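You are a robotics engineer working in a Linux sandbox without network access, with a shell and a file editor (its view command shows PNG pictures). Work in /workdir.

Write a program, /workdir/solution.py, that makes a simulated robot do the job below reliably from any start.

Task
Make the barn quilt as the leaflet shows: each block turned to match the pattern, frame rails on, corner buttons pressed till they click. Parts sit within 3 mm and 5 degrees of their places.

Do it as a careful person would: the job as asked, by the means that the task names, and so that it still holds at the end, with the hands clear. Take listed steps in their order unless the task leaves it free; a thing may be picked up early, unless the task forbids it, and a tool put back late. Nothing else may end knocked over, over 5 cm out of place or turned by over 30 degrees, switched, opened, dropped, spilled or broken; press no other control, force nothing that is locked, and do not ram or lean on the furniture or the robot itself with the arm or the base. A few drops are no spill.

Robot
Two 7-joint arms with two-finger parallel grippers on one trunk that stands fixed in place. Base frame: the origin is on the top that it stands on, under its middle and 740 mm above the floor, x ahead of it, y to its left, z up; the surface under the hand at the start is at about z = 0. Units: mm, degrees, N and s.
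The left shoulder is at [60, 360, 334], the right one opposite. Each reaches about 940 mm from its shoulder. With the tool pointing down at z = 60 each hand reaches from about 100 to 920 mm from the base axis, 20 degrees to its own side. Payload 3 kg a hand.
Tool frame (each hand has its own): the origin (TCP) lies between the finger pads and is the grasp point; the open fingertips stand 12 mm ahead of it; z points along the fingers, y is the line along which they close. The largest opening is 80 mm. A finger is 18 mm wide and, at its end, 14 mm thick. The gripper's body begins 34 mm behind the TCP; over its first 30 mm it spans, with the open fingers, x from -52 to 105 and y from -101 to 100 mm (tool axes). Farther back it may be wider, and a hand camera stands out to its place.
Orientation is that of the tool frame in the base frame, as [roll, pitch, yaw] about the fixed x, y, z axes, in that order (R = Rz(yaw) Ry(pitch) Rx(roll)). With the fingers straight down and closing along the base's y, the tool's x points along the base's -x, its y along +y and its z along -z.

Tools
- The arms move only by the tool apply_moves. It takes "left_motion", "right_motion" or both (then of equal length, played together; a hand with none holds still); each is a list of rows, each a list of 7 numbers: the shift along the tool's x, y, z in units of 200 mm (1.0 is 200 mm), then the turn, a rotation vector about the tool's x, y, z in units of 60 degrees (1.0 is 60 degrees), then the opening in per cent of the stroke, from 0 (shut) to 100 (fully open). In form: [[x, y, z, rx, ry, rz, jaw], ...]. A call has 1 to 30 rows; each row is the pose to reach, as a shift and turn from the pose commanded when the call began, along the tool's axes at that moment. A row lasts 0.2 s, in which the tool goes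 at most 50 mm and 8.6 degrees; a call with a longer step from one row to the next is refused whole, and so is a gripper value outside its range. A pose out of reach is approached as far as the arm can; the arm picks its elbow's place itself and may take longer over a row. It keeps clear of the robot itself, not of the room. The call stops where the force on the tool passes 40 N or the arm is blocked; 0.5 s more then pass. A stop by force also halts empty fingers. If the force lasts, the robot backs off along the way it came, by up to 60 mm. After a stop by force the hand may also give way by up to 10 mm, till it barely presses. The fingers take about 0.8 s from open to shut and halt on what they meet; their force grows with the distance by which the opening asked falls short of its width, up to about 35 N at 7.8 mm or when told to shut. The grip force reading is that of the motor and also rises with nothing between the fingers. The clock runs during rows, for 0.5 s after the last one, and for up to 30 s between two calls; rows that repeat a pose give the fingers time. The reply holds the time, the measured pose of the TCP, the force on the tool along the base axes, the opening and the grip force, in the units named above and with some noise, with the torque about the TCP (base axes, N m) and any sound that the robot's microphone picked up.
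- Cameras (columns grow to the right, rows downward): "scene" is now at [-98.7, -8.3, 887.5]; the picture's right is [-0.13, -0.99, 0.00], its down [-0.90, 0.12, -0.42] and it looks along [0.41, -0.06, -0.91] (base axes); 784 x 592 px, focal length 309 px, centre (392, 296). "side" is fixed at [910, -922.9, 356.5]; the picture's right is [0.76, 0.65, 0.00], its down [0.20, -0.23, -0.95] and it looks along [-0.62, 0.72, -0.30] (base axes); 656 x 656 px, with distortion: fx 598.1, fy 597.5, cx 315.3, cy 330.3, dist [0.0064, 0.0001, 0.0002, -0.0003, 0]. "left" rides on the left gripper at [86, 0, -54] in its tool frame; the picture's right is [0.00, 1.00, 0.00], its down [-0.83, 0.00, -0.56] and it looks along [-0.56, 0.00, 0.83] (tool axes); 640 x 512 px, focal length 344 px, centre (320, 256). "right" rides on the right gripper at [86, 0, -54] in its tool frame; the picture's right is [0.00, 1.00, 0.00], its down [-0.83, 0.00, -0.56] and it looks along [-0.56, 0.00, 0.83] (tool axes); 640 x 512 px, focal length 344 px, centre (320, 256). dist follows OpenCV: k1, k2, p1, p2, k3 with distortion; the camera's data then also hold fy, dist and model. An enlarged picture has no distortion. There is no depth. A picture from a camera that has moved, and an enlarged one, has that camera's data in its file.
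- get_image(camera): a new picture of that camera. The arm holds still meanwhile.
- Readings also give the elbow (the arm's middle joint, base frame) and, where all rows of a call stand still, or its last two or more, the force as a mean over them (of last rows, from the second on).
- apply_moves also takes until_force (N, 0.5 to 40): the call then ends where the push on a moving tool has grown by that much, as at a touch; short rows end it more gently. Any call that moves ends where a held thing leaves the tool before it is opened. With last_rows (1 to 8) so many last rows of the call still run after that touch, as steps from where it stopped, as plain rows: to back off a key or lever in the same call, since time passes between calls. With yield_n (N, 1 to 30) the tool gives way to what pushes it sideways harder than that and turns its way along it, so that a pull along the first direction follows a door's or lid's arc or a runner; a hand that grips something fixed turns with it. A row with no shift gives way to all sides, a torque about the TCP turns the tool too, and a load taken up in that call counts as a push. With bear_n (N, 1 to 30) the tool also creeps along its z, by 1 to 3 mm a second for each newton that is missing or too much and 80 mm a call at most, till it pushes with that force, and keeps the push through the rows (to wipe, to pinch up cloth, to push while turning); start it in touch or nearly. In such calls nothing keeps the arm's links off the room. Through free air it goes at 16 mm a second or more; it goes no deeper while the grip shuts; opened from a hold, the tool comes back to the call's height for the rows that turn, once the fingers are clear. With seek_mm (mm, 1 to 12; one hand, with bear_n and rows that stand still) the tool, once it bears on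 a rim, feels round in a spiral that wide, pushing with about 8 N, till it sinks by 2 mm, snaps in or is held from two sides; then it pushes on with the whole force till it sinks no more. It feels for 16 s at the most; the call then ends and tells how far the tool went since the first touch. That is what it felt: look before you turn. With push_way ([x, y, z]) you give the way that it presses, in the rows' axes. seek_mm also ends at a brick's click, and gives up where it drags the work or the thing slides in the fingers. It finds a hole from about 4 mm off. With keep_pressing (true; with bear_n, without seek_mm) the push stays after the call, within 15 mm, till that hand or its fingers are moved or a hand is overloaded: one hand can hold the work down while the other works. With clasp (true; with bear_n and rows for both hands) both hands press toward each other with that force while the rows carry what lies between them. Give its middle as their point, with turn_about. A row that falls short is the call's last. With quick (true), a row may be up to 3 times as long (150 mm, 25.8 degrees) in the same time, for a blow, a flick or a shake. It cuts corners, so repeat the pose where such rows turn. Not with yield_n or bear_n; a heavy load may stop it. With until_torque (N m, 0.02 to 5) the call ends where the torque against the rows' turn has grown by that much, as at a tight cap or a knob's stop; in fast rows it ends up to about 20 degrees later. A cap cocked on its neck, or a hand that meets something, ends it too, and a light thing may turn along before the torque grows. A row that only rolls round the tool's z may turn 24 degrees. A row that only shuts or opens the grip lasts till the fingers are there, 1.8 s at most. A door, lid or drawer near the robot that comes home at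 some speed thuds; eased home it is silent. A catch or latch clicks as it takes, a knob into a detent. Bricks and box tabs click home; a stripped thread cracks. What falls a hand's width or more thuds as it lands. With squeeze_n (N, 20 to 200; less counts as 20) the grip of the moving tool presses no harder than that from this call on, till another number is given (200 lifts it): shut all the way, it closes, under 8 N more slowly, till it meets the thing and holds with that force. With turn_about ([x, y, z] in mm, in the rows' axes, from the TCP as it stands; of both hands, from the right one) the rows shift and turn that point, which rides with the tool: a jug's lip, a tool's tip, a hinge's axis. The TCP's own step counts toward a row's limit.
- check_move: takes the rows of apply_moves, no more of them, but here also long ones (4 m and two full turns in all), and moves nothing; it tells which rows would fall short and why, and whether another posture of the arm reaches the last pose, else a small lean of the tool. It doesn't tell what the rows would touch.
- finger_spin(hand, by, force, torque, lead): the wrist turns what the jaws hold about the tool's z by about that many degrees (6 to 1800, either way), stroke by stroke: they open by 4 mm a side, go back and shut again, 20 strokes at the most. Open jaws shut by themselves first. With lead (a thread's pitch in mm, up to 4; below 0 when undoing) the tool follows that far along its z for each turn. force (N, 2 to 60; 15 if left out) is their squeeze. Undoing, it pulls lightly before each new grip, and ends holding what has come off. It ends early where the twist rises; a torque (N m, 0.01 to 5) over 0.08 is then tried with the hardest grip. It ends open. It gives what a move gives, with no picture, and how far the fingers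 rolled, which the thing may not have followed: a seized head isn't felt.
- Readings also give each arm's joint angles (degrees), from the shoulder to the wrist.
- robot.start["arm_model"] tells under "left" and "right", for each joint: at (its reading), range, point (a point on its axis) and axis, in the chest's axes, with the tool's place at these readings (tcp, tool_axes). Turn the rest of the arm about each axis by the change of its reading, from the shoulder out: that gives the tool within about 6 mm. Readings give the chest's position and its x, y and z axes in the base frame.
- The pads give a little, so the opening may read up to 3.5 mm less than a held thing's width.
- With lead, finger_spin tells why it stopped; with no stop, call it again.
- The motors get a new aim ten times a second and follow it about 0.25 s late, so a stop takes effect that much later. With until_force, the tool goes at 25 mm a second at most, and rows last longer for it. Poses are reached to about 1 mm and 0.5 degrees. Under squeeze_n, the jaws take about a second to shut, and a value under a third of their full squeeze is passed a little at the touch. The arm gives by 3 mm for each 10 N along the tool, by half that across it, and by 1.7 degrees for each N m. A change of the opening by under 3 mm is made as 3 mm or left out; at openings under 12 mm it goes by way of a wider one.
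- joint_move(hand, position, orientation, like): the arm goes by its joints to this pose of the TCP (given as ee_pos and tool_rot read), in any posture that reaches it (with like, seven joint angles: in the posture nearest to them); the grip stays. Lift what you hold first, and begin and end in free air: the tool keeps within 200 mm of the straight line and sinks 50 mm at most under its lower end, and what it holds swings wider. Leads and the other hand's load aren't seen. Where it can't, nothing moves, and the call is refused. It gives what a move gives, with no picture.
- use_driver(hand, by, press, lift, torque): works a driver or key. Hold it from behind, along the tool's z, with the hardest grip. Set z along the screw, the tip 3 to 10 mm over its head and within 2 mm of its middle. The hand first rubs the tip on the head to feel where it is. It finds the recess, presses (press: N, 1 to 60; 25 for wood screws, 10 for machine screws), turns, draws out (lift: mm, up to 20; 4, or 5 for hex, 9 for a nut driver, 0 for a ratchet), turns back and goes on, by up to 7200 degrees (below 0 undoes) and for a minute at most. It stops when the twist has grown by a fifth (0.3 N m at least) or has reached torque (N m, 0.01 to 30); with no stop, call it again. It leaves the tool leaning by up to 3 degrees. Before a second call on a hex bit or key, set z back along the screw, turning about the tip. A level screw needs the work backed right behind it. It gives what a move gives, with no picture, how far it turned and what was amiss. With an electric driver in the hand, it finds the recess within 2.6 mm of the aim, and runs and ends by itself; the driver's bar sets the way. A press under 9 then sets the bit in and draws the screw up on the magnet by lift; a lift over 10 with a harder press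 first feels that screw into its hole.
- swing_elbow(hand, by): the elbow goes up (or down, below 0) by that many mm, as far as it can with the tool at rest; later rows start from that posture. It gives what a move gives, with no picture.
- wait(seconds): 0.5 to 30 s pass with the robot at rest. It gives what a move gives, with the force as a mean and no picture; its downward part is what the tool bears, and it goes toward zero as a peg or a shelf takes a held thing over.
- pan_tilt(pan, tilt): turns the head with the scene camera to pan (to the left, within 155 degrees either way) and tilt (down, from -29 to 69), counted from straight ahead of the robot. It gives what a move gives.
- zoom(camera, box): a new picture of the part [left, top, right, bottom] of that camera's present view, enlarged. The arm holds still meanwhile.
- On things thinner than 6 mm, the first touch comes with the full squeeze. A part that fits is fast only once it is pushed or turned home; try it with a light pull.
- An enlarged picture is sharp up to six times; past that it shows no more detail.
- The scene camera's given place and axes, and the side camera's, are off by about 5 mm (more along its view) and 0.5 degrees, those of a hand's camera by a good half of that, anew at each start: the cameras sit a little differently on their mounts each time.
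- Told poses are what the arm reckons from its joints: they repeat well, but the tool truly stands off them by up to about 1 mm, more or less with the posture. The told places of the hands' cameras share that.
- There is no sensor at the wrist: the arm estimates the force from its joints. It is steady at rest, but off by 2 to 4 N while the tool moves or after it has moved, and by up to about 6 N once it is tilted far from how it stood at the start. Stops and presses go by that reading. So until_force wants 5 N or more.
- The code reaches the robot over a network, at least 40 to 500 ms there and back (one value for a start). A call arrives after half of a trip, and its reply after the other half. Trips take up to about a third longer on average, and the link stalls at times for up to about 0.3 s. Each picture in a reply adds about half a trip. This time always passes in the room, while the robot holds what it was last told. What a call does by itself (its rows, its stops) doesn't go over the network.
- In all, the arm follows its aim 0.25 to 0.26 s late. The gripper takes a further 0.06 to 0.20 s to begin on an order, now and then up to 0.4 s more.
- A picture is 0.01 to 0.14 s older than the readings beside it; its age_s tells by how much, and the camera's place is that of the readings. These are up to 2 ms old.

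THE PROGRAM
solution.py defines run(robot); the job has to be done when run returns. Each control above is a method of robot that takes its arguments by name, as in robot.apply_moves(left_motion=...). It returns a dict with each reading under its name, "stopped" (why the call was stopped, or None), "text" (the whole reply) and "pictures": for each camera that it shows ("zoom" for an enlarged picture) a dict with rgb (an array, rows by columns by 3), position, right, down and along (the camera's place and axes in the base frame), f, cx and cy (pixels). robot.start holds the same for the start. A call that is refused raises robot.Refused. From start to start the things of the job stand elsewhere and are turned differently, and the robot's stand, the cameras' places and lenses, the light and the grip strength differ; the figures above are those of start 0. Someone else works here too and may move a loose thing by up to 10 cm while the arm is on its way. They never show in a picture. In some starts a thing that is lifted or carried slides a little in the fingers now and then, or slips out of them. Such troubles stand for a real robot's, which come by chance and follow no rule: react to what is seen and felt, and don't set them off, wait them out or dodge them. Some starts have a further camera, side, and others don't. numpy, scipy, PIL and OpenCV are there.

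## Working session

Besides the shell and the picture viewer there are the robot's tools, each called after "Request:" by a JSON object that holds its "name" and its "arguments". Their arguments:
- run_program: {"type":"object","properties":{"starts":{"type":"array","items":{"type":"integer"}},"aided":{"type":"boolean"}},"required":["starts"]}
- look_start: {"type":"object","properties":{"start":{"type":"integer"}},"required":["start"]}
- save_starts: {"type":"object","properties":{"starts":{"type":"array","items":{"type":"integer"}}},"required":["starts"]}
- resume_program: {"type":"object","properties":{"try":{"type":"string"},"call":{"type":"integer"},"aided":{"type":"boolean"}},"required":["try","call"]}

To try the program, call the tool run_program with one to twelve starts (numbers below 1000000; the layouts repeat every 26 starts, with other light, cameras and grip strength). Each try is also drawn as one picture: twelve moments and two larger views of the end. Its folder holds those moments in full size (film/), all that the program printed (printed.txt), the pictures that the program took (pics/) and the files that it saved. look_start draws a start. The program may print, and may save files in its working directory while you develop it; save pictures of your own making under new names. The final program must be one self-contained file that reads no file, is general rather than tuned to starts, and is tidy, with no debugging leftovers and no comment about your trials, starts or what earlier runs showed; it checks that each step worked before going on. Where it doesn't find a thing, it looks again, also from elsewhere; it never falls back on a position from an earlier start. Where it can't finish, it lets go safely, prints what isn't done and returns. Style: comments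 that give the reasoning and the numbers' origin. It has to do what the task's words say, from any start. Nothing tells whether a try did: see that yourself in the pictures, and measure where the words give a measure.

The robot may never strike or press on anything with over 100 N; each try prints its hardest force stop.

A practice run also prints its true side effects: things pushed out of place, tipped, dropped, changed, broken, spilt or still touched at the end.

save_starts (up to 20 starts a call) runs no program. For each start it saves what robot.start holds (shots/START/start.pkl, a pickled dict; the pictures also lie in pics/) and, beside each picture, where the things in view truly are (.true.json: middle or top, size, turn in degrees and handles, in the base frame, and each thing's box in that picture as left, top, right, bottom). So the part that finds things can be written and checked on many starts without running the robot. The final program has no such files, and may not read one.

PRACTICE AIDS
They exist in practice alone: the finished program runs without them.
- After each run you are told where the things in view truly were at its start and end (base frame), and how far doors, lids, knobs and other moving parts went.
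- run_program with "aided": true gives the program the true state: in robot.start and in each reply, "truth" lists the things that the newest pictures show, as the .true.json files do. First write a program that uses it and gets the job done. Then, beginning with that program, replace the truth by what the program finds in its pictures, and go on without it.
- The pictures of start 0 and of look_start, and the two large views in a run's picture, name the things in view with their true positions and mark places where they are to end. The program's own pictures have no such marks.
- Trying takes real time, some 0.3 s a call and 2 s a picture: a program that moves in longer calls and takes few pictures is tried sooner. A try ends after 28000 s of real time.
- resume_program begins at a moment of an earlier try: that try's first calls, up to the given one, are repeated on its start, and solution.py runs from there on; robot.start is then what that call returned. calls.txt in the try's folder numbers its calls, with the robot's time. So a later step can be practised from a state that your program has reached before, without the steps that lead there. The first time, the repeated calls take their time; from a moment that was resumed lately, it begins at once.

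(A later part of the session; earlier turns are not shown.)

```bash
cd /workdir; cat dev/real.py dev/show.py dev/calls.py; python dev/calls.py 012_start28 18-30 | cut -c1-200; ls runs/012_start28/pics | head -40 | paste - - - -
```

```text
# rebuild views of a recorded real run
exec(open('/workdir/dev/load.py').read());exec(open('/workdir/dev/world.py').read());exec(open('/workdir/dev/diag.py').read())
import os
class Run:
    def __init__(s,name):
        s.dir=f'/workdir/runs/{name}';s.L=pickle.load(open(s.dir+'/calls.pkl','rb'));s.cams={n:Camera() for n in ('scene','left','right')}
        files=sorted(glob.glob(s.dir+'/pics/*.json'));s.files={}
        meta=[(f,json.load(open(f))) for f in files if 'true' not in f];k=0
        for i,(n,kw,r) in enumerate(s.L):
            if n in('get_image','zoom'):
                c,p=list(r['pictures'].items())[0]
                for j in range(k,len(meta)):
                    f,m=meta[j]
                    if f.endswith('_'+c+'.json') and np.allclose(m['position'],p['position'],atol=.11) and np.allclose(m['along'],p['along'],atol=2e-3): s.files[i]=f[:-5]+'.png';k=j+1;break
    def pic(s,i):
        n,kw,r=s.L[i];c,p=list(r['pictures'].items())[0];return dict(p,rgb=cv2.imread(s.files[i])[:,:,::-1].copy())
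    def reading(s,i):
        while not isinstance(s.L[i][2],dict) or 'right_joint angles' not in s.L[i][2] or s.L[i][0]=='check_move': i-=1
        return s.L[i][2]
    def tool(s,i,h='right'):
        r=s.reading(i);return pose(r[h+'_ee_pos'],Rotation.from_euler('xyz',r[h+'_tool_rot'],degrees=True).as_matrix())
    def view(s,i):
        name=s.L[i][1]['camera'];r=s.reading(i);v=View(s.pic(i),s.cams[name]);hide_robot(v,postures(r),name)
        if name!='scene': hide_fingers(v,r[name+'_width'])
        return v
    def truth(s,i): return s.L[i][2].get('truth')
    def pics(s,a=0,b=10**6): return [i for i in s.files if a<=i<=b]
    def board_truth(s,i):
        t=[t for t in s.truth(i) or [] if t['name'][0]=='q'];return flat(*t[0]['centre'][:2],t[0]['yaw']) if t else []
    def calib(s,h='right'):
        I=[i for i in s.pics() if s.L[i][1]['camera']==h][:3];b=Board(s.board_truth(I[0]));calibrate(s.cams[h],[s.view(i) for i in I],b);return b
    def grips(s,h='right'):
        """calls in which the fingers shut on something"""
        return [i for i,(n,kw,r) in enumerate(s.L) if n=='apply_moves' and isinstance(r,dict) and h+'_motion' in kw and kw[h+'_motion'][0][6]==0 and r[h+'_width']>15 and s.reading(i-1)[h+'_width']>r[h+'_width']+4]
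    def board_at(s,i):
        """the board with its filled places, by the truth of the pictures up to call i"""
        T=next(T for k in range(i,-1,-1) if isinstance(s.L[k][2],dict) for T in [s.board_truth(k)] if len(T));b=Board(T)
        for k in range(max(i-400,0),i+1):
            for t in (isinstance(s.L[k][2],dict) and s.truth(k)) or []:
                if t['name'] in NAME and abs(t['foot_top_z'][0]-12)<1.5:
                    B=s.board_truth(k);B=B if len(B) else T
                    for p in b.open_places(NAME[t['name']]):
                        if gap(B@p.on_board,shift(*t['centre']))<5: p.filled=True
        return b
def edges_pic(v,T,pieces,span=1.5):
    im=canvas(v);e=Edges(v,T,pieces,span);m=e.misfit(T)[0];sk=v.sketch(T,pieces).labels;im[cv2.morphologyEx(sk,cv2.MORPH_GRADIENT,np.ones((2,2)))>0]=(255,255,0)
    for p,d in zip(e.targets,m): cv2.circle(im,tuple(np.int32(p)),2,(0,255,0) if abs(d)<1.5 else (0,0,255),-1)
    return im
def fine_board(R,i):
    """board pose from the truth of the board and its seated parts in this reply"""
    tr=R.truth(i) or [];T=R.board_truth(i)
    if not len(T): return None
    b=R.board_at(i);A=[[0,0]];B=[T[:2,3]]
    for t in tr:
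        for p in b.places:
            if NAME.get(t['name']) is p.kind and abs(t['foot_top_z'][0]-12)<1.5 and gap(T@p.on_board,shift(*t['centre']))<5: A.append(p.on_board[:2,3]);B.append(t['centre'][:2])
    A,B=np.array(A,float),np.array(B,float);a,c=A-A.mean(0),B-B.mean(0);y0=np.radians(yaw_of(T))
    y=np.arctan2((a[:,0]*c[:,1]-a[:,1]*c[:,0]).sum()+1e4*np.sin(y0),(a*c).sum()+1e4*np.cos(y0));U=turn(2,np.degrees(y));U[:2,3]=B.mean(0)-U[:2,:2]@A.mean(0);b.T=U;return b

def load_snap(name,call):
    seen={}
    def mk(o):
        if isinstance(o,tuple) and len(o)==2 and isinstance(o[0],str) and o[0]=='KIND': return _kind(o[1])
        if isinstance(o,tuple) and len(o)==4 and isinstance(o[0],str) and o[0]=='OBJ':
            if o[2] not in seen: C=globals()[o[1]];seen[o[2]]=x=C.__new__(C);x.__dict__.update({k:mk(v) for k,v in o[3].items()})
            return seen[o[2]]
        if isinstance(o,dict): return {k:mk(v) for k,v in o.items()}
        if isinstance(o,list): return [mk(v) for v in o]
        return o
    return mk(pickle.load(open(f'/workdir/runs/{name}/snap{call}.pkl','rb')))
exec(open('/workdir/dev/real.py').read())
R=Run(sys.argv[1]);ims=[]
for i in sys.argv[3:]:
    i=max(R.pics(0,int(i)));im=R.pic(i)['rgb'][:,:,::-1].copy();cv2.putText(im,str(i),(5,25),0,.8,(0,255,255),2);ims.append(im)
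c=min(3,len(ims));sheet(ims,c,'/tmp/o.png',float(sys.argv[2]))
import pickle,sys,numpy as np
np.set_printoptions(suppress=True,precision=1,linewidth=200,legacy='1.25')
L=pickle.load(open(f'/workdir/runs/{sys.argv[1]}/calls.pkl','rb'))
for rng in sys.argv[2:]:
  a,b=(rng.split('-')*2)[:2]
  for k in range(int(a),min(int(b)+1,len(L))):
    n,kw,r=L[k]
    if isinstance(r,str): print(k,n,'REFUSED',r[:200]);continue
    h=kw.get('hand') or ('left' if 'left_motion' in kw else 'right')
    if n=='wait': continue
    if n in('get_image','zoom'):
        print(k,n,kw.get('camera'));continue
    if n=='check_move': print(k,n,r['text'][:300].replace('\n',' '));continue
    q=np.array(r[h+'_joint angles'])*([1,1,1,-1,1,-1,1] if h=='right' else [-1,1,-1,-1,-1,-1,-1])+[0,0,0,0,0,180,45 if h=='right' else -45]
    ex=[l for l in r['text'].split('\n') if not l.startswith(('left','right','chest','head','time_s'))]
    like=np.int32(np.array(kw['like'])*([1,1,1,-1,1,-1,1] if h=='right' else [-1,1,-1,-1,-1,-1,-1])+[0,0,0,0,0,180,45 if h=='right' else -45]) if 'like' in kw else len(kw.get(h+'_motion',[]))
    print(k,n[:5],h[0],like,r['time_s'],r[h+'_ee_pos'],np.int32(r[h+'_tool_rot']),np.int32(q),'w',r[h+'_width'],'F',r[h+'_contact_force'],' | '.join(ex)[:170])
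18 zoom scene
19 zoom scene
20 joint r [ -79  -17   16 -146  -69  161   -4] 36.0 [298.9, -812.1, 335.6] [-145  -35 -142] [ -77  -17   14 -146  -70  160   -4] w 29.7 F [1.9, 1.4, 2.4] 
21 joint r [ -15  -24   38 -168 -138  207   -9] 39.6 [226.5, -218.3, 160.6] [179 -10  40] [ -14  -24   38 -168 -138  207   -9] w 29.7 F [-0.7, 0.7, 0.4] 
23 get_image right
24 joint r [  30  -20   10 -166  -82  164    8] 43.8 [328.9, -98.7, 197.2] [-158  -30  -29] [  30  -20   11 -166  -82  164    8] w 29.7 F [-1.6, 0.7, 0.6] 
25 joint r [  76  -16  -16 -165  -26  121   26] 46.1 [221.7, -162.1, 150.0] [-179  -29  -80] [  77  -16  -17 -165  -27  121   27] w 29.7 F [1.2, 1.8, 0.5] 
27 get_image right
28 joint r [  16  -12   10 -161   16  120   58] 50.7 [285.2, -214.6, 149.8] [179 -29 179] [  16  -12    9 -161   17  120   58] w 29.7 F [0.0, 1.3, 0.0] 
30 get_image right
000_left.json	000_left.png	000_right.json	000_right.png
000_scene.json	000_scene.png	000_side.json	000_side.png
002_scene.json	002_scene.png	017_scene.json	017_scene.png
018_zoom.json	018_zoom.png	019_zoom.json	019_zoom.png
020_zoom.json	020_zoom.png	021_zoom.json	021_zoom.png
022_zoom.json	022_zoom.png	023_zoom.json	023_zoom.png
028_right.json	028_right.png	034_right.json	034_right.png
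037_right.json	037_right.png	045_scene.json	045_scene.png
046_zoom.json	046_zoom.png	047_zoom.json	047_zoom.png
048_zoom.json	048_zoom.png	049_zoom.json	049_zoom.png
```

```bash
cd /workdir; cat > /tmp/t.py <<'E'
exec(open('/workdir/dev/real.py').read())
R=Run('012_start28');V=[R.view(i) for i in (23,27,30)]
print(R.cams['right'].table_hue)
sheet([canvas(v) for v in V]+[canvas(v,1) for v in V],3,'/tmp/o.png',.7)
E
python /tmp/t.py
```

```text
[-0.16  0.03]
```

View /tmp/o.png

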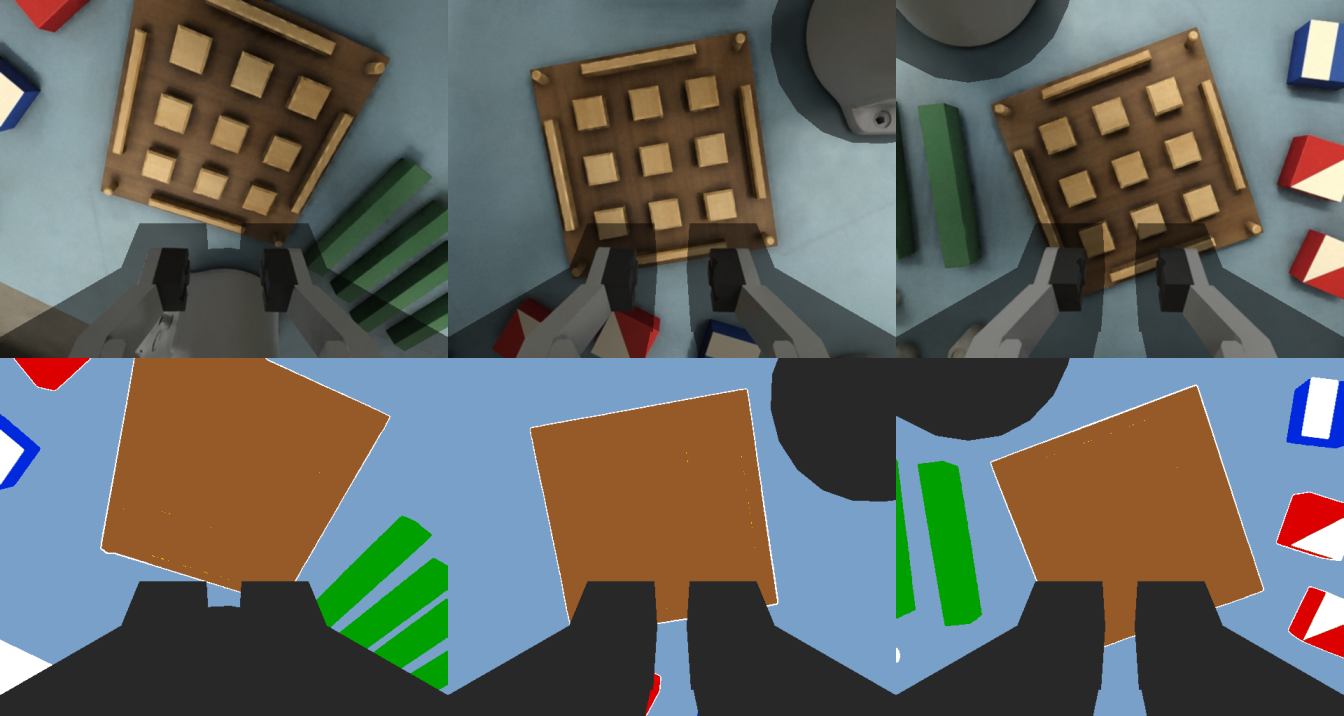

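```bash
cd /workdir; cat dev/world.py | head -30; cat > /tmp/t.py <<'E'
exec(open('/workdir/dev/real.py').read())
R=Run('012_start28');job=load_snap('012_start28',30);b=job.map.board
print(b.T[:3,3],yaw_of(b.T),R.board_truth(23)[:3,3],yaw_of(R.board_truth(23)))
V=[R.view(i) for i in (23,27,30)];ims=[]
for v in V:
    f=Fit([v],b.T,b.pieces(v),doubt([8, 8, 5], [1, 1, 4]),(14,8,4,2));print(f.share,f.count,f.T[:3,3],yaw_of(f.T));ims.append(edges_pic(v,f.T,b.pieces(v)))
for i in range(13,20):
    v=R.view(i);job.map.hide_fixtures(v);f=find_board(v,Board(np.eye(4)),job.map.room.area(90));print(i,f and (f.share,f.count,f.T[:3,3],yaw_of(f.T)))
sheet(ims,3,'/tmp/o.png',.7)
E
python /tmp/t.py
```

```text
# true layouts for the offline work
import sys;sys.path.insert(0,'/workdir/dev')
from lay import things
NAME={'yellow block':CENTRE,'blue striped block':STRIPED,'red triangle block':TRIANGLE,'green frame rail':RAIL,'white corner button':BUTTON}
ROOMS=pickle.load(open('/workdir/dev/rooms.pkl','rb'))
def room_of(i):
    r=Room.__new__(Room);r.__dict__.update(ROOMS[i]);r.clutter=np.zeros((0,3));return r
def layout(i,seed=0):
    th=things(i);rng=np.random.default_rng(seed+i)
    b=[t for t in th if t['name'][0]=='q'][0];board=Board(flat(*b['centre'][:2],b['yaw']))
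    parts=[Part(NAME[t['name']],flat(*t['centre'][:2],t['yaw']+(90*rng.integers(4) if NAME[t['name']] is not RAIL else 0))) for t in th if t['name'] in NAME]
    room=room_of(i)
    while sum(p.kind is BUTTON for p in parts)<4:
        bs=[p for p in parts if p.kind is BUTTON];c=bs[rng.integers(len(bs))].T[:2,3]+rng.uniform(-110,110,2);n=Part(BUTTON,flat(*c,0));big=apply(n.T,circle(35,0))
        if all(overlap(big,s)==0 for s in [p.corners() for p in parts]+[apply(board.T,SLAB)]) and room.clearance(np.array([[*c,20]]))[0]>40 and np.hypot(*(c-[60,-360]))>170: parts.append(n)
    return room,board,parts
def _kind(n): return [k for k in STEPS if k.name==n][0]
Kind.__reduce__=lambda s:(_kind,(s.name,))
[ 231.37 -214.28    0.  ] 19.95527401879308 [ 246. -206.    0.] -70.0
0.3917525773195876 190 [ 235.01 -210.71    2.27] 20.015969841167053
0.32238193018480493 157 [ 229.43 -212.87    3.13] 20.00894204441139
0.3724696356275304 184 [ 229.44 -210.75    2.96] 19.81631913540754
13 (np.float64(0.9108910891089109), 92, array([ 230.  , -213.13,   -0.64]), np.float64(20.075800455779845))
14 None
15 (np.float64(0.9320113314447592), 329, array([ 231.37, -214.28,   -6.  ]), np.float64(19.95527401879308))
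16 (np.float64(0.9384615384615385), 183, array([ 230.59, -213.82,   -2.78]), np.float64(19.95680786554752))
17 None
18 (np.float64(0.9446064139941691), 324, array([ 231.46, -214.23,   -6.28]), np.float64(19.980365968460937))
19 None
```

```bash
cd /workdir; for s in 29; do echo "== $s"; grep -v -E "held counts|miss |down |press |share " runs/012_start$s/log.txt | cut -c1-150 | head -90; done
```

```text
== 29
[0] DROPS []
[48] 63 s: the board is slid into easy reach
[74] 97 s: a yellow block is in place
[100] 132 s: a blue striped block is in place
[125] 169 s: a blue striped block is in place
[153] 206 s: a blue striped block is in place
[173] 233 s: the right hand has set a blue striped block aside
[202] 272 s: a blue striped block is in place
[227] 304 s: a red triangle block is in place
[235] 313 s: the right arm can't go the planned way
[244] 321 s: the right arm can't go the planned way
[253] 329 s: the right arm can't go the planned way
[262] 337 s: the right arm can't go the planned way
[271] 345 s: the right arm can't go the planned way
[280] 354 s: the right arm can't go the planned way
[307] 387 s: a red triangle block is in place
[335] 429 s: a red triangle block is in place
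[361] 464 s: a red triangle block is in place
[386] 495 s: a frame rail is in place
[412] 532 s: a frame rail is in place
[439] 567 s: the frame rail does not sit in its place
[448] worth 0.8737706157458357 0.8183604204208427 [(0.72, 5), (0.65, 83), (0.68, 98)]
[448] socket 0.827346688141409 0.9830058 5.26697077825731
[448] stray frame rail (array([351.4, -97.5,  19.3]), 5.26697077825731, 85.75744313621253)
[458] 601 s: the frame rail does not sit in its place
[467] worth 0.7237494054206665 0.3151906191299227 [(0.43, 0), (0.46, 97), (0.43, 143)]
[467] socket 0.9601430952250447 1.4732419 36.496681981162844
[467] stray frame rail (array([ 349. , -104.4,   24.2]), 36.496681981162844, -93.73578676240336)
[484] 646 s: the right hand has set a frame rail aside
[511] seek .7]
right_elbow: [198.2, -281.0, 619.0]
right joints allow a turn about the tool's z of: [210.0, -210.0]
the right tool went since the first touch: [5.1, -2.2, -0.3]
chest position: [0.1, 0.0, 334.1]
chest axes: [[1.0, 0.0, 0.0001], [0.0, 1.0, 0.0], [-0.0001, 0.0, 1.0]]
head pan, tilt: [-10.2, 66.1]
[524] seek 6.9]
right_elbow: [197.0, -280.2, 619.0]
right joints allow a turn about the tool's z of: [210.0, -210.0]
the right tool went since the first touch: [5.3, -2.0, 0.0]
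chest position: [0.1, 0.0, 334.1]
chest axes: [[1.0, 0.0, 0.0001], [0.0, 1.0, 0.0], [-0.0001, 0.0, 1.0]]
head pan, tilt: [-10.2, 66.1]
[526] 724 s: the frame rail does not go into its place
[534] 741 s: the right hand has set a frame rail aside
[560] seek 7.3]
right_elbow: [198.0, -281.0, 619.0]
right joints allow a turn about the tool's z of: [210.0, -210.0]
the right tool went since the first touch: [1.3, 5.3, -0.6]
chest position: [0.1, 0.0, 334.1]
chest axes: [[1.0, 0.0, 0.0001], [0.0, 1.0, 0.0], [-0.0001, 0.0, 1.0]]
head pan, tilt: [-10.2, 66.1]
[576] seek .0]
right_elbow: [198.0, -279.0, 619.0]
right joints allow a turn about the tool's z of: [210.0, -210.0]
the right tool went since the first touch: [5.1, -2.4, -0.1]
chest position: [0.1, 0.0, 334.1]
chest axes: [[1.0, 0.0, 0.0001], [0.0, 1.0, 0.0], [-0.0001, 0.0, 1.0]]
head pan, tilt: [-10.2, 66.1]
[578] 820 s: the frame rail does not go into its place
[586] 836 s: the right hand has set a frame rail aside
[618] seek .9]
right_elbow: [197.1, -278.0, 619.1]
right joints allow a turn about the tool's z of: [210.0, -210.0]
the right tool went since the first touch: [3.9, -2.8, -0.4]
chest position: [0.1, 0.0, 334.1]
chest axes: [[1.0, 0.0, 0.0001], [0.0, 1.0, 0.0], [-0.0001, 0.0, 1.0]]
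head pan, tilt: [-10.2, 66.1]
[631] seek .9]
right_elbow: [198.2, -276.0, 617.8]
right joints allow a turn about the tool's z of: [210.0, -210.0]
the right tool went since the first touch: [5.7, -1.2, -0.1]
chest position: [0.1, 0.0, 334.1]
chest axes: [[1.0, 0.0, 0.0001], [0.0, 1.0, 0.0], [-0.0001, 0.0, 1.0]]
head pan, tilt: [-10.2, 66.1]
[633] 917 s: the frame rail does not go into its place
[641] 934 s: the right hand has set a frame rail aside
[667] seek .9]
right_elbow: [196.0, -279.0, 620.0]
right joints allow a turn about the tool's z of: [210.0, -210.0]
the right tool went since the first touch: [5.1, -2.4, -0.6]
chest position: [0.1, 0.0, 334.1]
chest axes: [[1.0, 0.0, 0.0001], [0.0, 1.0, 0.0], [-0.0001, 0.0, 1.0]]
head pan, tilt: [-10.2, 66.1]
[677] seek 23.7]
right_elbow: [194.0, -274.0, 618.9]
right joints allow a turn about the tool's z of: [210.0, -220.0]
the right tool went since the first touch: [2.8, 4.9, 0.0]
chest position: [0.1, 0.0, 334.1]
chest axes: [[1.0, 0.0, 0.0001], [0.0, 1.0, 0.0], [-0.0001, 0.0, 1.0]]
```

```bash
cd /workdir; . dev/f.sh; f 012_start29 386 512 | grep -v -E "^(right|chest|head|the right)" | cut -c1-200; python dev/calls.py 012_start29 425-440 | cut -c1-240; python dev/show.py 012_start29 0.7 423 427 430 439 442 448
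```

```text
[386] share 1.0
[386] 495 s: a frame rail is in place
[400] held counts 78 80 83 [ 0.   0.  -0.1  0.  -0.1  0. ]
[400] miss [ 0.5  0.3 14.3] grasp [-16.9   0.3  23.4] (0.73, array([263.5, -93.4,   0.9]), -4.11)
[403] held counts 77 83 85 [ 0.2  0.1 -0.9 -0.  -0.9 -0.1]
[403] miss [0.1 0.3 0.2] grasp [-16.9   0.8  23.5] (0.70, array([263.6, -93.1,   1. ]), -4.11)
[404] down 26.26 26.32 [-2.3, -0.5, 0.2]
[408] press 9 0.07 [-0.8, 1.2, 4.6] False
[412] share 1.0
[412] 532 s: a frame rail is in place
[426] held counts 9 81 77 [  2.3   0.4  -9.4   0.  -11.6   0.5]
[426] miss [ 0.3  4.5 20.9] grasp [35.9 -0.5 26.6] (0.81, array([263.1, -93. ,  -0. ]), -4.08)
[429] held counts 76 81 93 [ 0.7  0.  -0.1 -0.   1.1  0.1]
[429] miss [0.4 0.2 0.5] grasp [35.8 -0.8 26.5] (0.86, array([263.3, -92.9,  -0.1]), -4.01)
[430] down 22.22 22.30 [-2.4, -0.7, 1.7]
[434] press 9 4.03 [-1.4, -0.8, 1.6] False
[435] press 20 3.93 [-1.0, 0.5, 2.0] False
[439] share 1.0
[439] 567 s: the frame rail does not sit in its place
[448] worth 0.87 0.81 [(0.72, 5), (0.65, 83), (0.68, 98)]
[448] socket 0.82 0.98 5.26
[448] stray frame rail (array([351.4, -97.5,  19.3]), 5.26, 85.75)
[453] press 9 9.07 [0.0, 1.1, 1.7] False
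[454] press 20 8.17 [-0.6, 1.2, 2.2] False
[458] share 1.0
[458] 601 s: the frame rail does not sit in its place
[467] worth 0.72 0.31 [(0.43, 0), (0.46, 97), (0.43, 143)]
[467] socket 0.96 1.47 36.49
[467] stray frame rail (array([ 349. , -104.4,   24.2]), 36.49, -93.73)
[480] held counts 87 82 87 [ 0.2 -0.   0.1  0.   0.2 -0. ]
[484] 646 s: the right hand has set a frame rail aside
[500] held counts 78 92 98 [-3.9  0.1  0.1 -0.  -1.1 -0.1]
[500] miss [ 1.   3.9 15.3] grasp [ 3.9 -0.9 20.6] (0.75, array([263.1, -93.4,   0.3]), -4.15)
[503] held counts 81 82 101 [-0.  0. -0.  0. -0.  0.]
[503] miss [0.4 1.4 0.7] grasp [ 5.2 -0.5 20.1] (0.66, array([263.2, -93.2,   0.4]), -4.13)
[505] down 32.43 26.49 [-2.2, -0.7, 0.6]
[508] held counts 77 79 111 [ 0.   0.  -0.1 -0.  -0.1 -0. ]
[508] miss [0.2 0.8 1.3] grasp [ 5.2 -0.8 21.1] (0.65, array([263.1, -93.2,   0.5]), -4.15)
[510] down 31.50 25.68 [-2.4, 0.6, 0.2]
[511] seek .7]
426 get_image right
427 apply r 4 552.1 [354.1, -63.4, 61.1] [-180  -42  -94] [  33   29   20 -125  -32  110   36] w 23.4 F [-0.4, -1.1, 1.0] 
429 get_image right
430 apply r 9 555.8 [353.9, -62.8, 48.8] [-179  -41  -94] [  33   30   19 -124  -32  111   37] w 23.4 F [-2.4, -0.7, 1.7] 
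431 apply r 1 556.8 [353.9, -62.9, 48.8] [-179  -41  -94] [  33   30   19 -124  -32  111   37] w 34.6 F [-2.3, -0.8, 1.9] 
432 apply r 1 557.6 [353.6, -63.5, 63.8] [-179  -41  -94] [  33   28   20 -125  -31  110   36] w 34.6 F [-1.8, -1.6, 0.8] 
433 apply r 1 558.8 [353.7, -63.6, 63.6] [-179  -41  -94] [  33   28   20 -125  -31  110   36] w 0.0 F [-1.8, -1.5, 0.7] 
434 apply r 20 562.0 [353.9, -63.3, 51.0] [-179  -41  -94] [  33   30   19 -125  -32  111   37] w 0.0 F [-1.4, -0.8, 1.6] stopped in row 13 (right hand): the force on the tool changed by as much as was asked; the commanded pose now lies on 
435 apply r 13 564.1 [354.3, -62.8, 50.9] [-179  -41  -94] [  33   30   19 -124  -32  111   37] w 0.0 F [-1.0, 0.5, 2.0] stopped in row 7 (right hand): the force on the tool changed by as much as was asked; the commanded pose now lies on th
436 apply r 1 564.9 [353.3, -63.8, 63.2] [-179  -41  -94] [  33   28   20 -125  -31  110   36] w 0.0 F [-1.4, -0.9, -0.5] 
437 apply r 3 566.0 [353.1, -64.1, 134.0] [-179  -41  -94] [  31   18   22 -127  -27  104   31] w 0.0 F [-2.6, 0.7, -0.2] 
439 get_image right
440 joint r [  36    1    2 -143    3  136 -119] 571.7 [398.2, -81.4, 167.5] [-180    8   19] [  25    1   13 -143    3  136 -118] w 0.0 F [-3.6, 0.3, -2.0] 
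```

View /tmp/o.png

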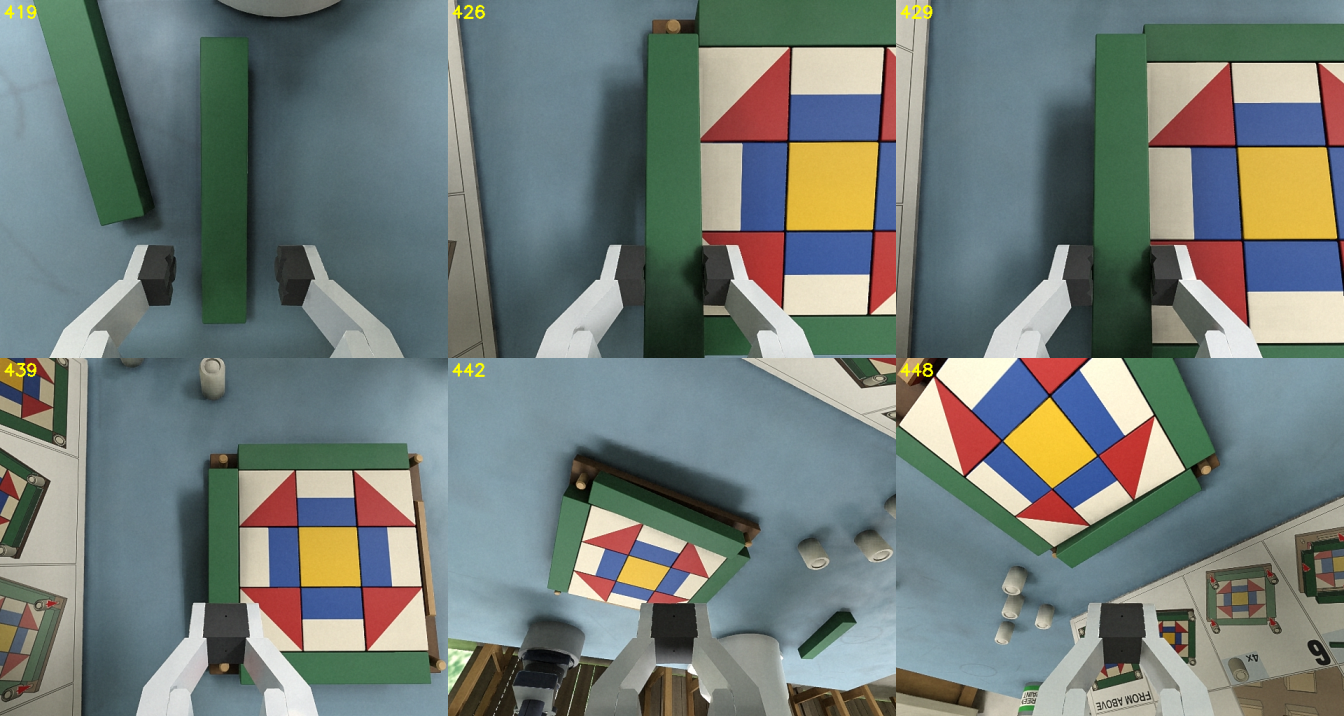

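```bash
cd /workdir; cat > /tmp/t.py <<'E'
exec(open('/workdir/dev/real.py').read())
R=Run('012_start29')
for i in (419,426,429,439,442,458,467,500,503,508):
    i=max(R.pics(0,i));B=R.board_truth(i)
    for t in R.truth(i):
        if t['name'][0]=='g' and t['foot_top_z'][1]>33:
            P=inverse(B)@flat(*t['centre'][:2],t['yaw'],t['centre'][2]) if len(B) else None
            print(i,t['centre'],t['yaw'],t['tilt'],t['foot_top_z'],t['size'],'board',B[:2,3] if len(B) else '',yaw_of(B) if len(B) else '','on board',P[:3,3] if P is not None else '', 'tool',R.tool(i)[:3,3])
E
python /tmp/t.py; python dev/show.py 012_start29 0.7 494 500 503 508 458 467;  python dev/calls.py 012_start29 495-512 | cut -c1-160
```

```text
426 [351.0, -99.0, 53.0] 86.0 13 [27.0, 79.0] [149.0, 24.0, 20.0] board [263. -94.] -94.0 on board [-1.15 88.13 53.  ] tool [353.3 -68.5  73.9]
429 [351.0, -98.0, 47.0] 86.0 0 [37.0, 58.0] [149.0, 24.0, 20.0] board [263. -94.] -94.0 on board [-2.15 88.06 47.  ] tool [354.1 -63.3  61.3]
439 [351.0, -97.0, 29.0] 86.0 6 [12.0, 46.0] [149.0, 24.0, 20.0] board [263. -94.] -94.0 on board [-3.15 87.99 29.  ] tool [353.1 -63.9 133.6]
442 [351.0, -97.0, 29.0] 86.0 6 [12.0, 46.0] [149.0, 24.0, 20.0] board [263. -94.] -94.0 on board [-3.15 87.99 29.  ] tool [398.1 -81.3 167.3]
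500 [351.0, -100.0, 59.0] 86.0 0 [49.0, 69.0] [149.0, 24.0, 20.0] board [263. -94.] -94.0 on board [-0.15 88.2  59.  ] tool [351.6 -99.6  69.6]
503 [352.0, -96.0, 45.0] 86.0 1 [34.0, 56.0] [149.0, 24.0, 20.0] board [263. -94.] -94.0 on board [-4.21 88.92 45.  ] tool [351.7 -95.8  55.5]
508 [351.0, -95.0, 45.0] 86.0 1 [34.0, 56.0] [149.0, 24.0, 20.0] board [263. -94.] -94.0 on board [-5.14 87.86 45.  ] tool [351.4 -95.1  55.6]
495 apply r 8 657.4 [452.3, -561.9, 20.8] [ 180    0 -115] [ -27   23    0 -145    0  169  -47] w 44.5 F [-1.3, -1.2, 1.4] 
496 apply r 1 658.6 [451.7, -561.9, 20.8] [-179    0 -115] [ -26   23    0 -146    0  169  -46] w 23.4 F [-0.9, -0.4, 0.4] 
497 apply r 22 663.6 [401.4, -330.5, 70.5] [-179    0  -96] [  -8    4   12 -165   -4  170  -29] w 23.4 F [-2.5, 0.0, -0.6] 
498 apply r 19 668.0 [351.3, -99.2, 69.7] [-179    0  -94] [  18   10   20 -156  -15  165   12] w 23.4 F [0.3, -0.5, -0.8] 
500 get_image right
501 apply r 4 670.7 [351.4, -95.5, 55.3] [179  -1 -94] [  21   13   16 -154  -20  166   16] w 23.4 F [1.1, 0.8, 2.1] 
503 get_image right
504 apply r 1 672.8 [350.8, -94.7, 55.6] [179  -1 -94] [  21   13   16 -154  -20  165   17] w 23.4 F [-0.9, 0.2, 1.1] 
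505 apply r 6 674.4 [351.5, -94.1, 52.6] [179  -1 -93] [  22   14   15 -154  -21  166   17] w 23.4 F [-2.2, -0.7, 0.6] stopped in row 5 (right hand): the force 
506 apply r 1 675.2 [351.5, -95.2, 55.7] [179  -2 -94] [  21   13   16 -154  -21  165   17] w 23.4 F [-0.3, 0.4, -1.2] 
508 get_image right
509 apply r 1 677.5 [350.4, -95.0, 56.6] [179  -1 -93] [  21   13   16 -154  -20  165   17] w 23.4 F [-0.6, 0.2, -0.9] 
510 apply r 7 679.2 [351.4, -93.9, 52.6] [179  -1 -93] [  22   14   15 -154  -21  166   17] w 23.4 F [-2.4, 0.6, 0.2] stopped in row 5 (right hand): the force o
511 apply r 3 696.4 [356.6, -96.3, 52.4] [-180   -1  -94] [  21   14   15 -153  -22  166   17] w 23.4 F [-1.3, 6.4, 8.5] the right tool went since the first tou
512 apply r 1 697.2 [356.6, -96.4, 52.4] [-180   -1  -94] [  21   14   15 -153  -22  166   17] w 23.4 F [-1.3, 6.1, 8.5] 
```

View /tmp/o.png

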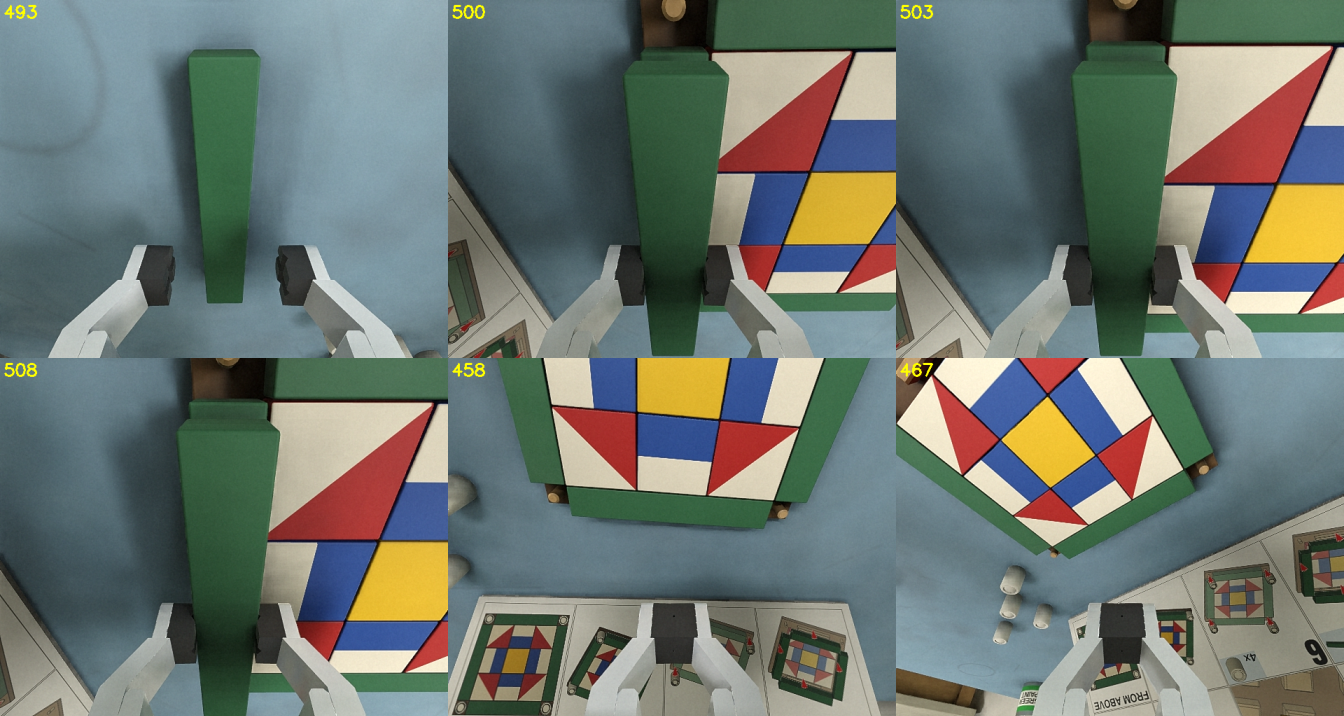

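```bash
cd /workdir; . dev/f.sh; f 012_start29 690 2000 | grep -v -E "^(right|chest|head|the right)|held counts|miss |down |seek" | cut -c1-120 | head -50; python - <<'E'
exec(open('/workdir/dev/real.py').read())
for s in (27,29,26,31,43,34,33):
  R=Run(f'012_start{s}');last=None
  for i in R.pics():
    B=R.board_truth(i)
    if len(B):
        if last is not None and gap(B,last)>3: print(s,i,last[:2,3],B[:2,3],yaw_of(last),yaw_of(B))
        last=B
E
```

```text
[743] 1113 s: the frame rail does not go into its place
[751] 1130 s: the right hand has set a frame rail aside
[798] 1211 s: the frame rail does not go into its place
[806] 1228 s: the right hand has set a frame rail aside
[856] 1311 s: the frame rail does not go into its place
[864] 1328 s: the right hand has set a frame rail aside
[911] 1411 s: the frame rail does not go into its place
[919] 1428 s: the right hand has set a frame rail aside
[970] 1512 s: the frame rail does not go into its place
[979] 1530 s: the right hand has set a frame rail aside
[1018] 1607 s: the frame rail does not go into its place
[1027] 1626 s: the right hand has set a frame rail aside
[1078] 1711 s: the frame rail does not go into its place
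[1087] 1729 s: the right hand has set a frame rail aside
[1126] 1806 s: the frame rail does not go into its place
[1133] 1816 s: the right hand has set a frame rail aside
[1189] 1900 s: the frame rail does not go into its place
[1196] 1910 s: the right hand has set a frame rail aside
[1246] 1988 s: the frame rail does not go into its place
[1253] 1998 s: the right hand has set a frame rail aside
[1299] 2072 s: the frame rail does not go into its place
[1306] 2083 s: the right hand has set a frame rail aside
[1353] 2160 s: the frame rail does not go into its place
[1360] 2170 s: the right hand has set a frame rail aside
[1404] 2244 s: the frame rail does not go into its place
[1411] 2255 s: the right hand has set a frame rail aside
[1417] 2272 s: not done: 2 x frame rail, 4 x corner button
29 48 [ 249. -124.] [264. -94.] -94.0 -94.0
29 515 [263. -94.] [260. -90.] -94.0 -94.0
29 530 [260. -90.] [257. -86.] -94.0 -93.0
29 564 [257. -86.] [253. -83.] -93.0 -93.0
29 582 [253. -83.] [250. -81.] -93.0 -93.0
29 622 [250. -81.] [246. -77.] -93.0 -93.0
29 637 [246. -77.] [243. -75.] -93.0 -92.0
29 671 [243. -75.] [239. -72.] -92.0 -92.0
29 683 [239. -72.] [235. -68.] -92.0 -92.0
29 732 [235. -68.] [231. -65.] -92.0 -92.0
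29 747 [231. -65.] [227. -63.] -92.0 -92.0
29 781 [227. -63.] [223. -59.] -92.0 -92.0
29 802 [223. -59.] [220. -56.] -92.0 -92.0
29 842 [220. -56.] [216. -53.] -92.0 -92.0
29 860 [216. -53.] [211. -50.] -92.0 -91.0
29 903 [211. -50.] [207. -47.] -91.0 -91.0
29 915 [207. -47.] [203. -44.] -91.0 -91.0
26 49 [ 338. -248.] [ 367. -232.] -35.0 -35.0
31 59 [ 301. -247.] [ 361. -217.] -46.0 -45.0
43 48 [ 241. -108.] [271. -93.] -71.0 -71.0
34 41 [ 300. -243.] [ 333. -185.] -43.0 -44.0
34 104 [ 333. -185.] [ 361. -214.] -44.0 -43.0
```

```bash
cd /workdir; . dev/f.sh; f 012_start26 0 2000 | grep -v -E "^(right|chest|head|the right)|held counts|miss |down |seek|press |share " | cut -c1-140 | head -70; python dev/stops.py 012_start26 012_start34 | cut -c1-220
```

```text
[0] DROPS [(2.0, 1.0, 0.0), (6.0, 0.5, 25.0), (14.0, 0.9, 0.0)]
[49] 78 s: the board is slid into easy reach
[75] 118 s: a yellow block is in place
[101] 160 s: a blue striped block is in place
[113] DROP blue striped block [ 405.9 -264.8   50. ] 0.0
[115] 183 s: a part has been dropped for the test
[127] worth 0.94 0.85 [(0.85, 17)]
[127] stray blue striped block (array([ 409.9, -271. ,   22.5]), 17.39, -35.58)
[145] 239 s: the right hand has set a blue striped block aside
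[173] 283 s: a blue striped block is in place
[177] REFUSED joint_move it found no way there; nothing moved
[178] REFUSED joint_move it found no way there; nothing moved
[180] REFUSED joint_move it found no way there; nothing moved
[180] 294 s: the robot refused: it found no way there; nothing moved
[182] REFUSED joint_move it found no way there; nothing moved
[184] REFUSED joint_move it found no way there; nothing moved
[185] REFUSED joint_move it found no way there; nothing moved
[185] 298 s: the robot refused: it found no way there; nothing moved
[208] 346 s: the right hand has set a blue striped block aside
[237] 393 s: a blue striped block is in place
[254] 419 s: the right hand has set a blue striped block aside
[283] 465 s: a blue striped block is in place
[314] 510 s: a red triangle block is in place
[326] DROP red triangle block [ 383.  -130.2   53.1] 25.0
[328] 531 s: a part has been dropped for the test
[340] worth 0.89 0.88 [(0.47, 180)]
[340] stray red triangle block (array([398.4, -76.7,  20.2]), 179.92, 52.90)
[355] 580 s: the right hand has set a red triangle block aside
[366] worth 0.98 0.97 [(0.51, 179)]
[366] stray red triangle block (array([224.4, -32.5,  20.3]), 179.36, 52.89)
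[382] 637 s: the right hand has set a red triangle block aside
[390] REFUSED joint_move it found no way there; nothing moved
[416] worth 0.89 0.87 [(0.52, 180)]
[416] stray red triangle block (array([274.6, 147.8,  20.9]), 179.64, -87.53)
[433] 752 s: the left hand has set a red triangle block aside
[437] 762 s: the left arm did not come to its posture
[452] worth 0.96 0.93 [(0.51, 180)]
[452] stray red triangle block (array([173.9, -67.8,  20.3]), 179.58, -167.73)
[468] 834 s: the right hand has set a red triangle block aside
[476] 860 s: the left arm did not come to its posture
[477] 863 s: the left arm did not come to its posture
[488] worth 0.92 0.89 [(0.49, 180)]
[488] stray red triangle block (array([291.3, 113.1,  20.4]), 179.65, -177.34)
[490] 894 s: the left arm did not come to its posture
[514] 950 s: the right hand has set a red triangle block aside
[525] worth 1.02 1.00 [(0.51, 180)]
[525] stray red triangle block (array([226.8,   2.5,  20.4]), 179.90, 172.23)
[541] 1007 s: the right hand has set a red triangle block aside
[552] worth 0.94 0.92 [(0.51, 179)]
[552] stray red triangle block (array([ 222.8, -115.8,   20.1]), 179.12, 72.23)
[560] 1044 s: the right arm can't go the planned way
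[578] 1079 s: the right hand has set a red triangle block aside
[589] worth 1.02 1.01 [(0.53, 179)]
[589] stray red triangle block (array([253.1,  27.5,  20.1]), 179.41, 31.58)
[605] 1134 s: the right hand has set a red triangle block aside
[616] worth 0.95 0.92 [(0.49, 180)]
[616] stray red triangle block (array([247.1, -96.4,  20.1]), 179.57, 81.88)
[624] 1173 s: the right arm can't go the planned way
[633] 1186 s: the right arm can't go the planned way
[642] 1200 s: the right arm can't go the planned way
[651] 1216 s: the right arm can't go the planned way
[660] 1231 s: the right arm can't go the planned way
[670] 1248 s: the right arm can't go the planned way
[675] 1260 s: not done: 3 x red triangle block, 4 x frame rail, 4 x corner button
012_start26 476 joint_move None stops so far: 1, the hardest at 43 N | stopped (left hand): the force on the tool passed its limit at 43 N (the readings are from after the stop); th
012_start26 477 joint_move None stops so far: 2, the hardest at 43 N | stopped (left hand): the force on the tool passed its limit at 40 N (the readings are from after the stop); th
012_start34 211 apply_moves None stopped in row 12 (right hand): the held thing left the tool; the commanded pose is now the measured one
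012_start34 303 apply_moves None stopped in row 5 (right hand): the held thing left the tool; the commanded pose is now the measured one
012_start34 329 apply_moves None stopped in row 14 (right hand): the held thing left the tool; the commanded pose is now the measured one
012_start34 458 apply_moves None stopped in row 6 (right hand): the held thing left the tool; the commanded pose is now the measured one
012_start34 467 joint_move None stops so far: 1, the hardest at 40 N | stopped (left hand): the force on the tool passed its limit at 40 N (the readings are from after the stop); th
012_start34 567 apply_moves None stopped in row 12 (right hand): the held thing left the tool; the commanded pose is now the measured one
012_start34 590 apply_moves None stopped in row 22 (right hand): the held thing left the tool; the commanded pose is now the measured one
012_start34 772 apply_moves None stopped in row 13 (right hand): the held thing left the tool; the commanded pose is now the measured one
```

```bash
cd /workdir; cat > /tmp/t.py <<'E'
exec(open('/workdir/dev/real.py').read())
R=Run('012_start26')
for i in (340,366,416,452,488,525):
    i=max(R.pics(0,i))
    for t in R.truth(i):
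        if t['name'][0]=='r' and (t['tilt']>3): print(i,t)
E
python /tmp/t.py; python dev/calls.py 012_start26 340-358 | cut -c1-170; python dev/show.py 012_start26 0.7 336 340 344 348 362 366
```

```text
366 {'name': 'red triangle block', 'centre': [224.0, -32.0, 10.0], 'size': [49.0, 49.0, 20.0], 'yaw': -127.0, 'tilt': 180, 'foot_top_z': [0.0, 20.0]}
416 {'name': 'red triangle block', 'centre': [275.0, 148.0, 10.0], 'size': [49.0, 49.0, 20.0], 'yaw': 2.0, 'tilt': 180, 'foot_top_z': [0.0, 20.0]}
452 {'name': 'red triangle block', 'centre': [174.0, -68.0, 10.0], 'size': [49.0, 49.0, 20.0], 'yaw': -78.0, 'tilt': 180, 'foot_top_z': [0.0, 20.0]}
488 {'name': 'red triangle block', 'centre': [292.0, 113.0, 10.0], 'size': [49.0, 49.0, 20.0], 'yaw': -177.0, 'tilt': 180, 'foot_top_z': [0.0, 20.0]}
525 {'name': 'red triangle block', 'centre': [227.0, 2.0, 10.0], 'size': [49.0, 49.0, 20.0], 'yaw': -98.0, 'tilt': 180, 'foot_top_z': [0.0, 20.0]}
340 get_image right
341 joint r [  39    5    0 -151    0  157   31] 557.0 [387.4, -90.8, 113.2] [-179    0 -126] [  47    5   -7 -152    1  157   30] w 30.6 F [-0.8, -0.8, 0.3] 
343 get_image right
344 apply r 1 560.5 [387.4, -90.8, 113.3] [-179    0 -126] [  47    5   -7 -152    1  157   30] w 69.5 F [-0.8, -0.8, 0.3] 
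345 apply r 2 561.8 [388.1, -91.1, 42.6] [-180    0 -127] [  45   18   -4 -149    6  168   27] w 69.5 F [0.3, 0.8, 1.1] 
347 get_image right
348 check_move every row is in reach
349 apply r 8 566.4 [387.7, -90.2, 13.5] [ 180    0 -127] [  43   23   -2 -148    7  172   26] w 69.5 F [0.1, 0.0, 1.8] 
350 apply r 1 568.3 [387.4, -90.5, 13.5] [-179    0 -127] [  43   23   -2 -148    7  172   26] w 49.1 F [-0.2, 0.4, 1.3] 
351 apply r 22 573.5 [231.8, -23.8, 93.5] [ 179  -62 -126] [  60   33    0 -114    6   86   47] w 49.1 F [1.5, 0.0, -0.2] 
352 apply r 1 574.6 [231.0, -22.8, 77.5] [-179  -62 -127] [  60   35    0 -113    6   87   48] w 49.1 F [0.4, 0.9, 2.6] 
353 apply r 14 578.2 [232.0, -22.6, 43.2] [-179  -61 -127] [  60   40    0 -112    6   90   48] w 49.1 F [0.1, 0.4, 2.8] 
354 apply r 1 579.4 [232.0, -22.7, 43.1] [ 179  -62 -126] [  60   40    0 -112    6   90   47] w 60.2 F [0.0, 0.5, 2.6] 
355 apply r 1 580.4 [231.4, -23.4, 73.6] [ 179  -61 -126] [  59   36    0 -113    6   88   48] w 60.2 F [0.4, 0.9, -0.4] 
356 apply r 3 581.8 [231.8, -23.3, 143.5] [ 179  -61 -126] [  59   27    0 -115    5   81   49] w 60.2 F [-0.6, 0.9, -1.2] 
357 apply r 1 583.3 [232.1, -23.1, 143.9] [ 179  -61 -126] [  59   27    0 -115    5   81   49] w 30.2 F [-0.5, 0.8, -1.2] 
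358 joint r [  57    1    2 -143    3  136 -118] 588.2 [279.6, 21.2, 167.6] [180   7  40] [  51    1    7 -143    3  136 -118] w 30.2 F [-1.4, 1.1, -1.0] 
```

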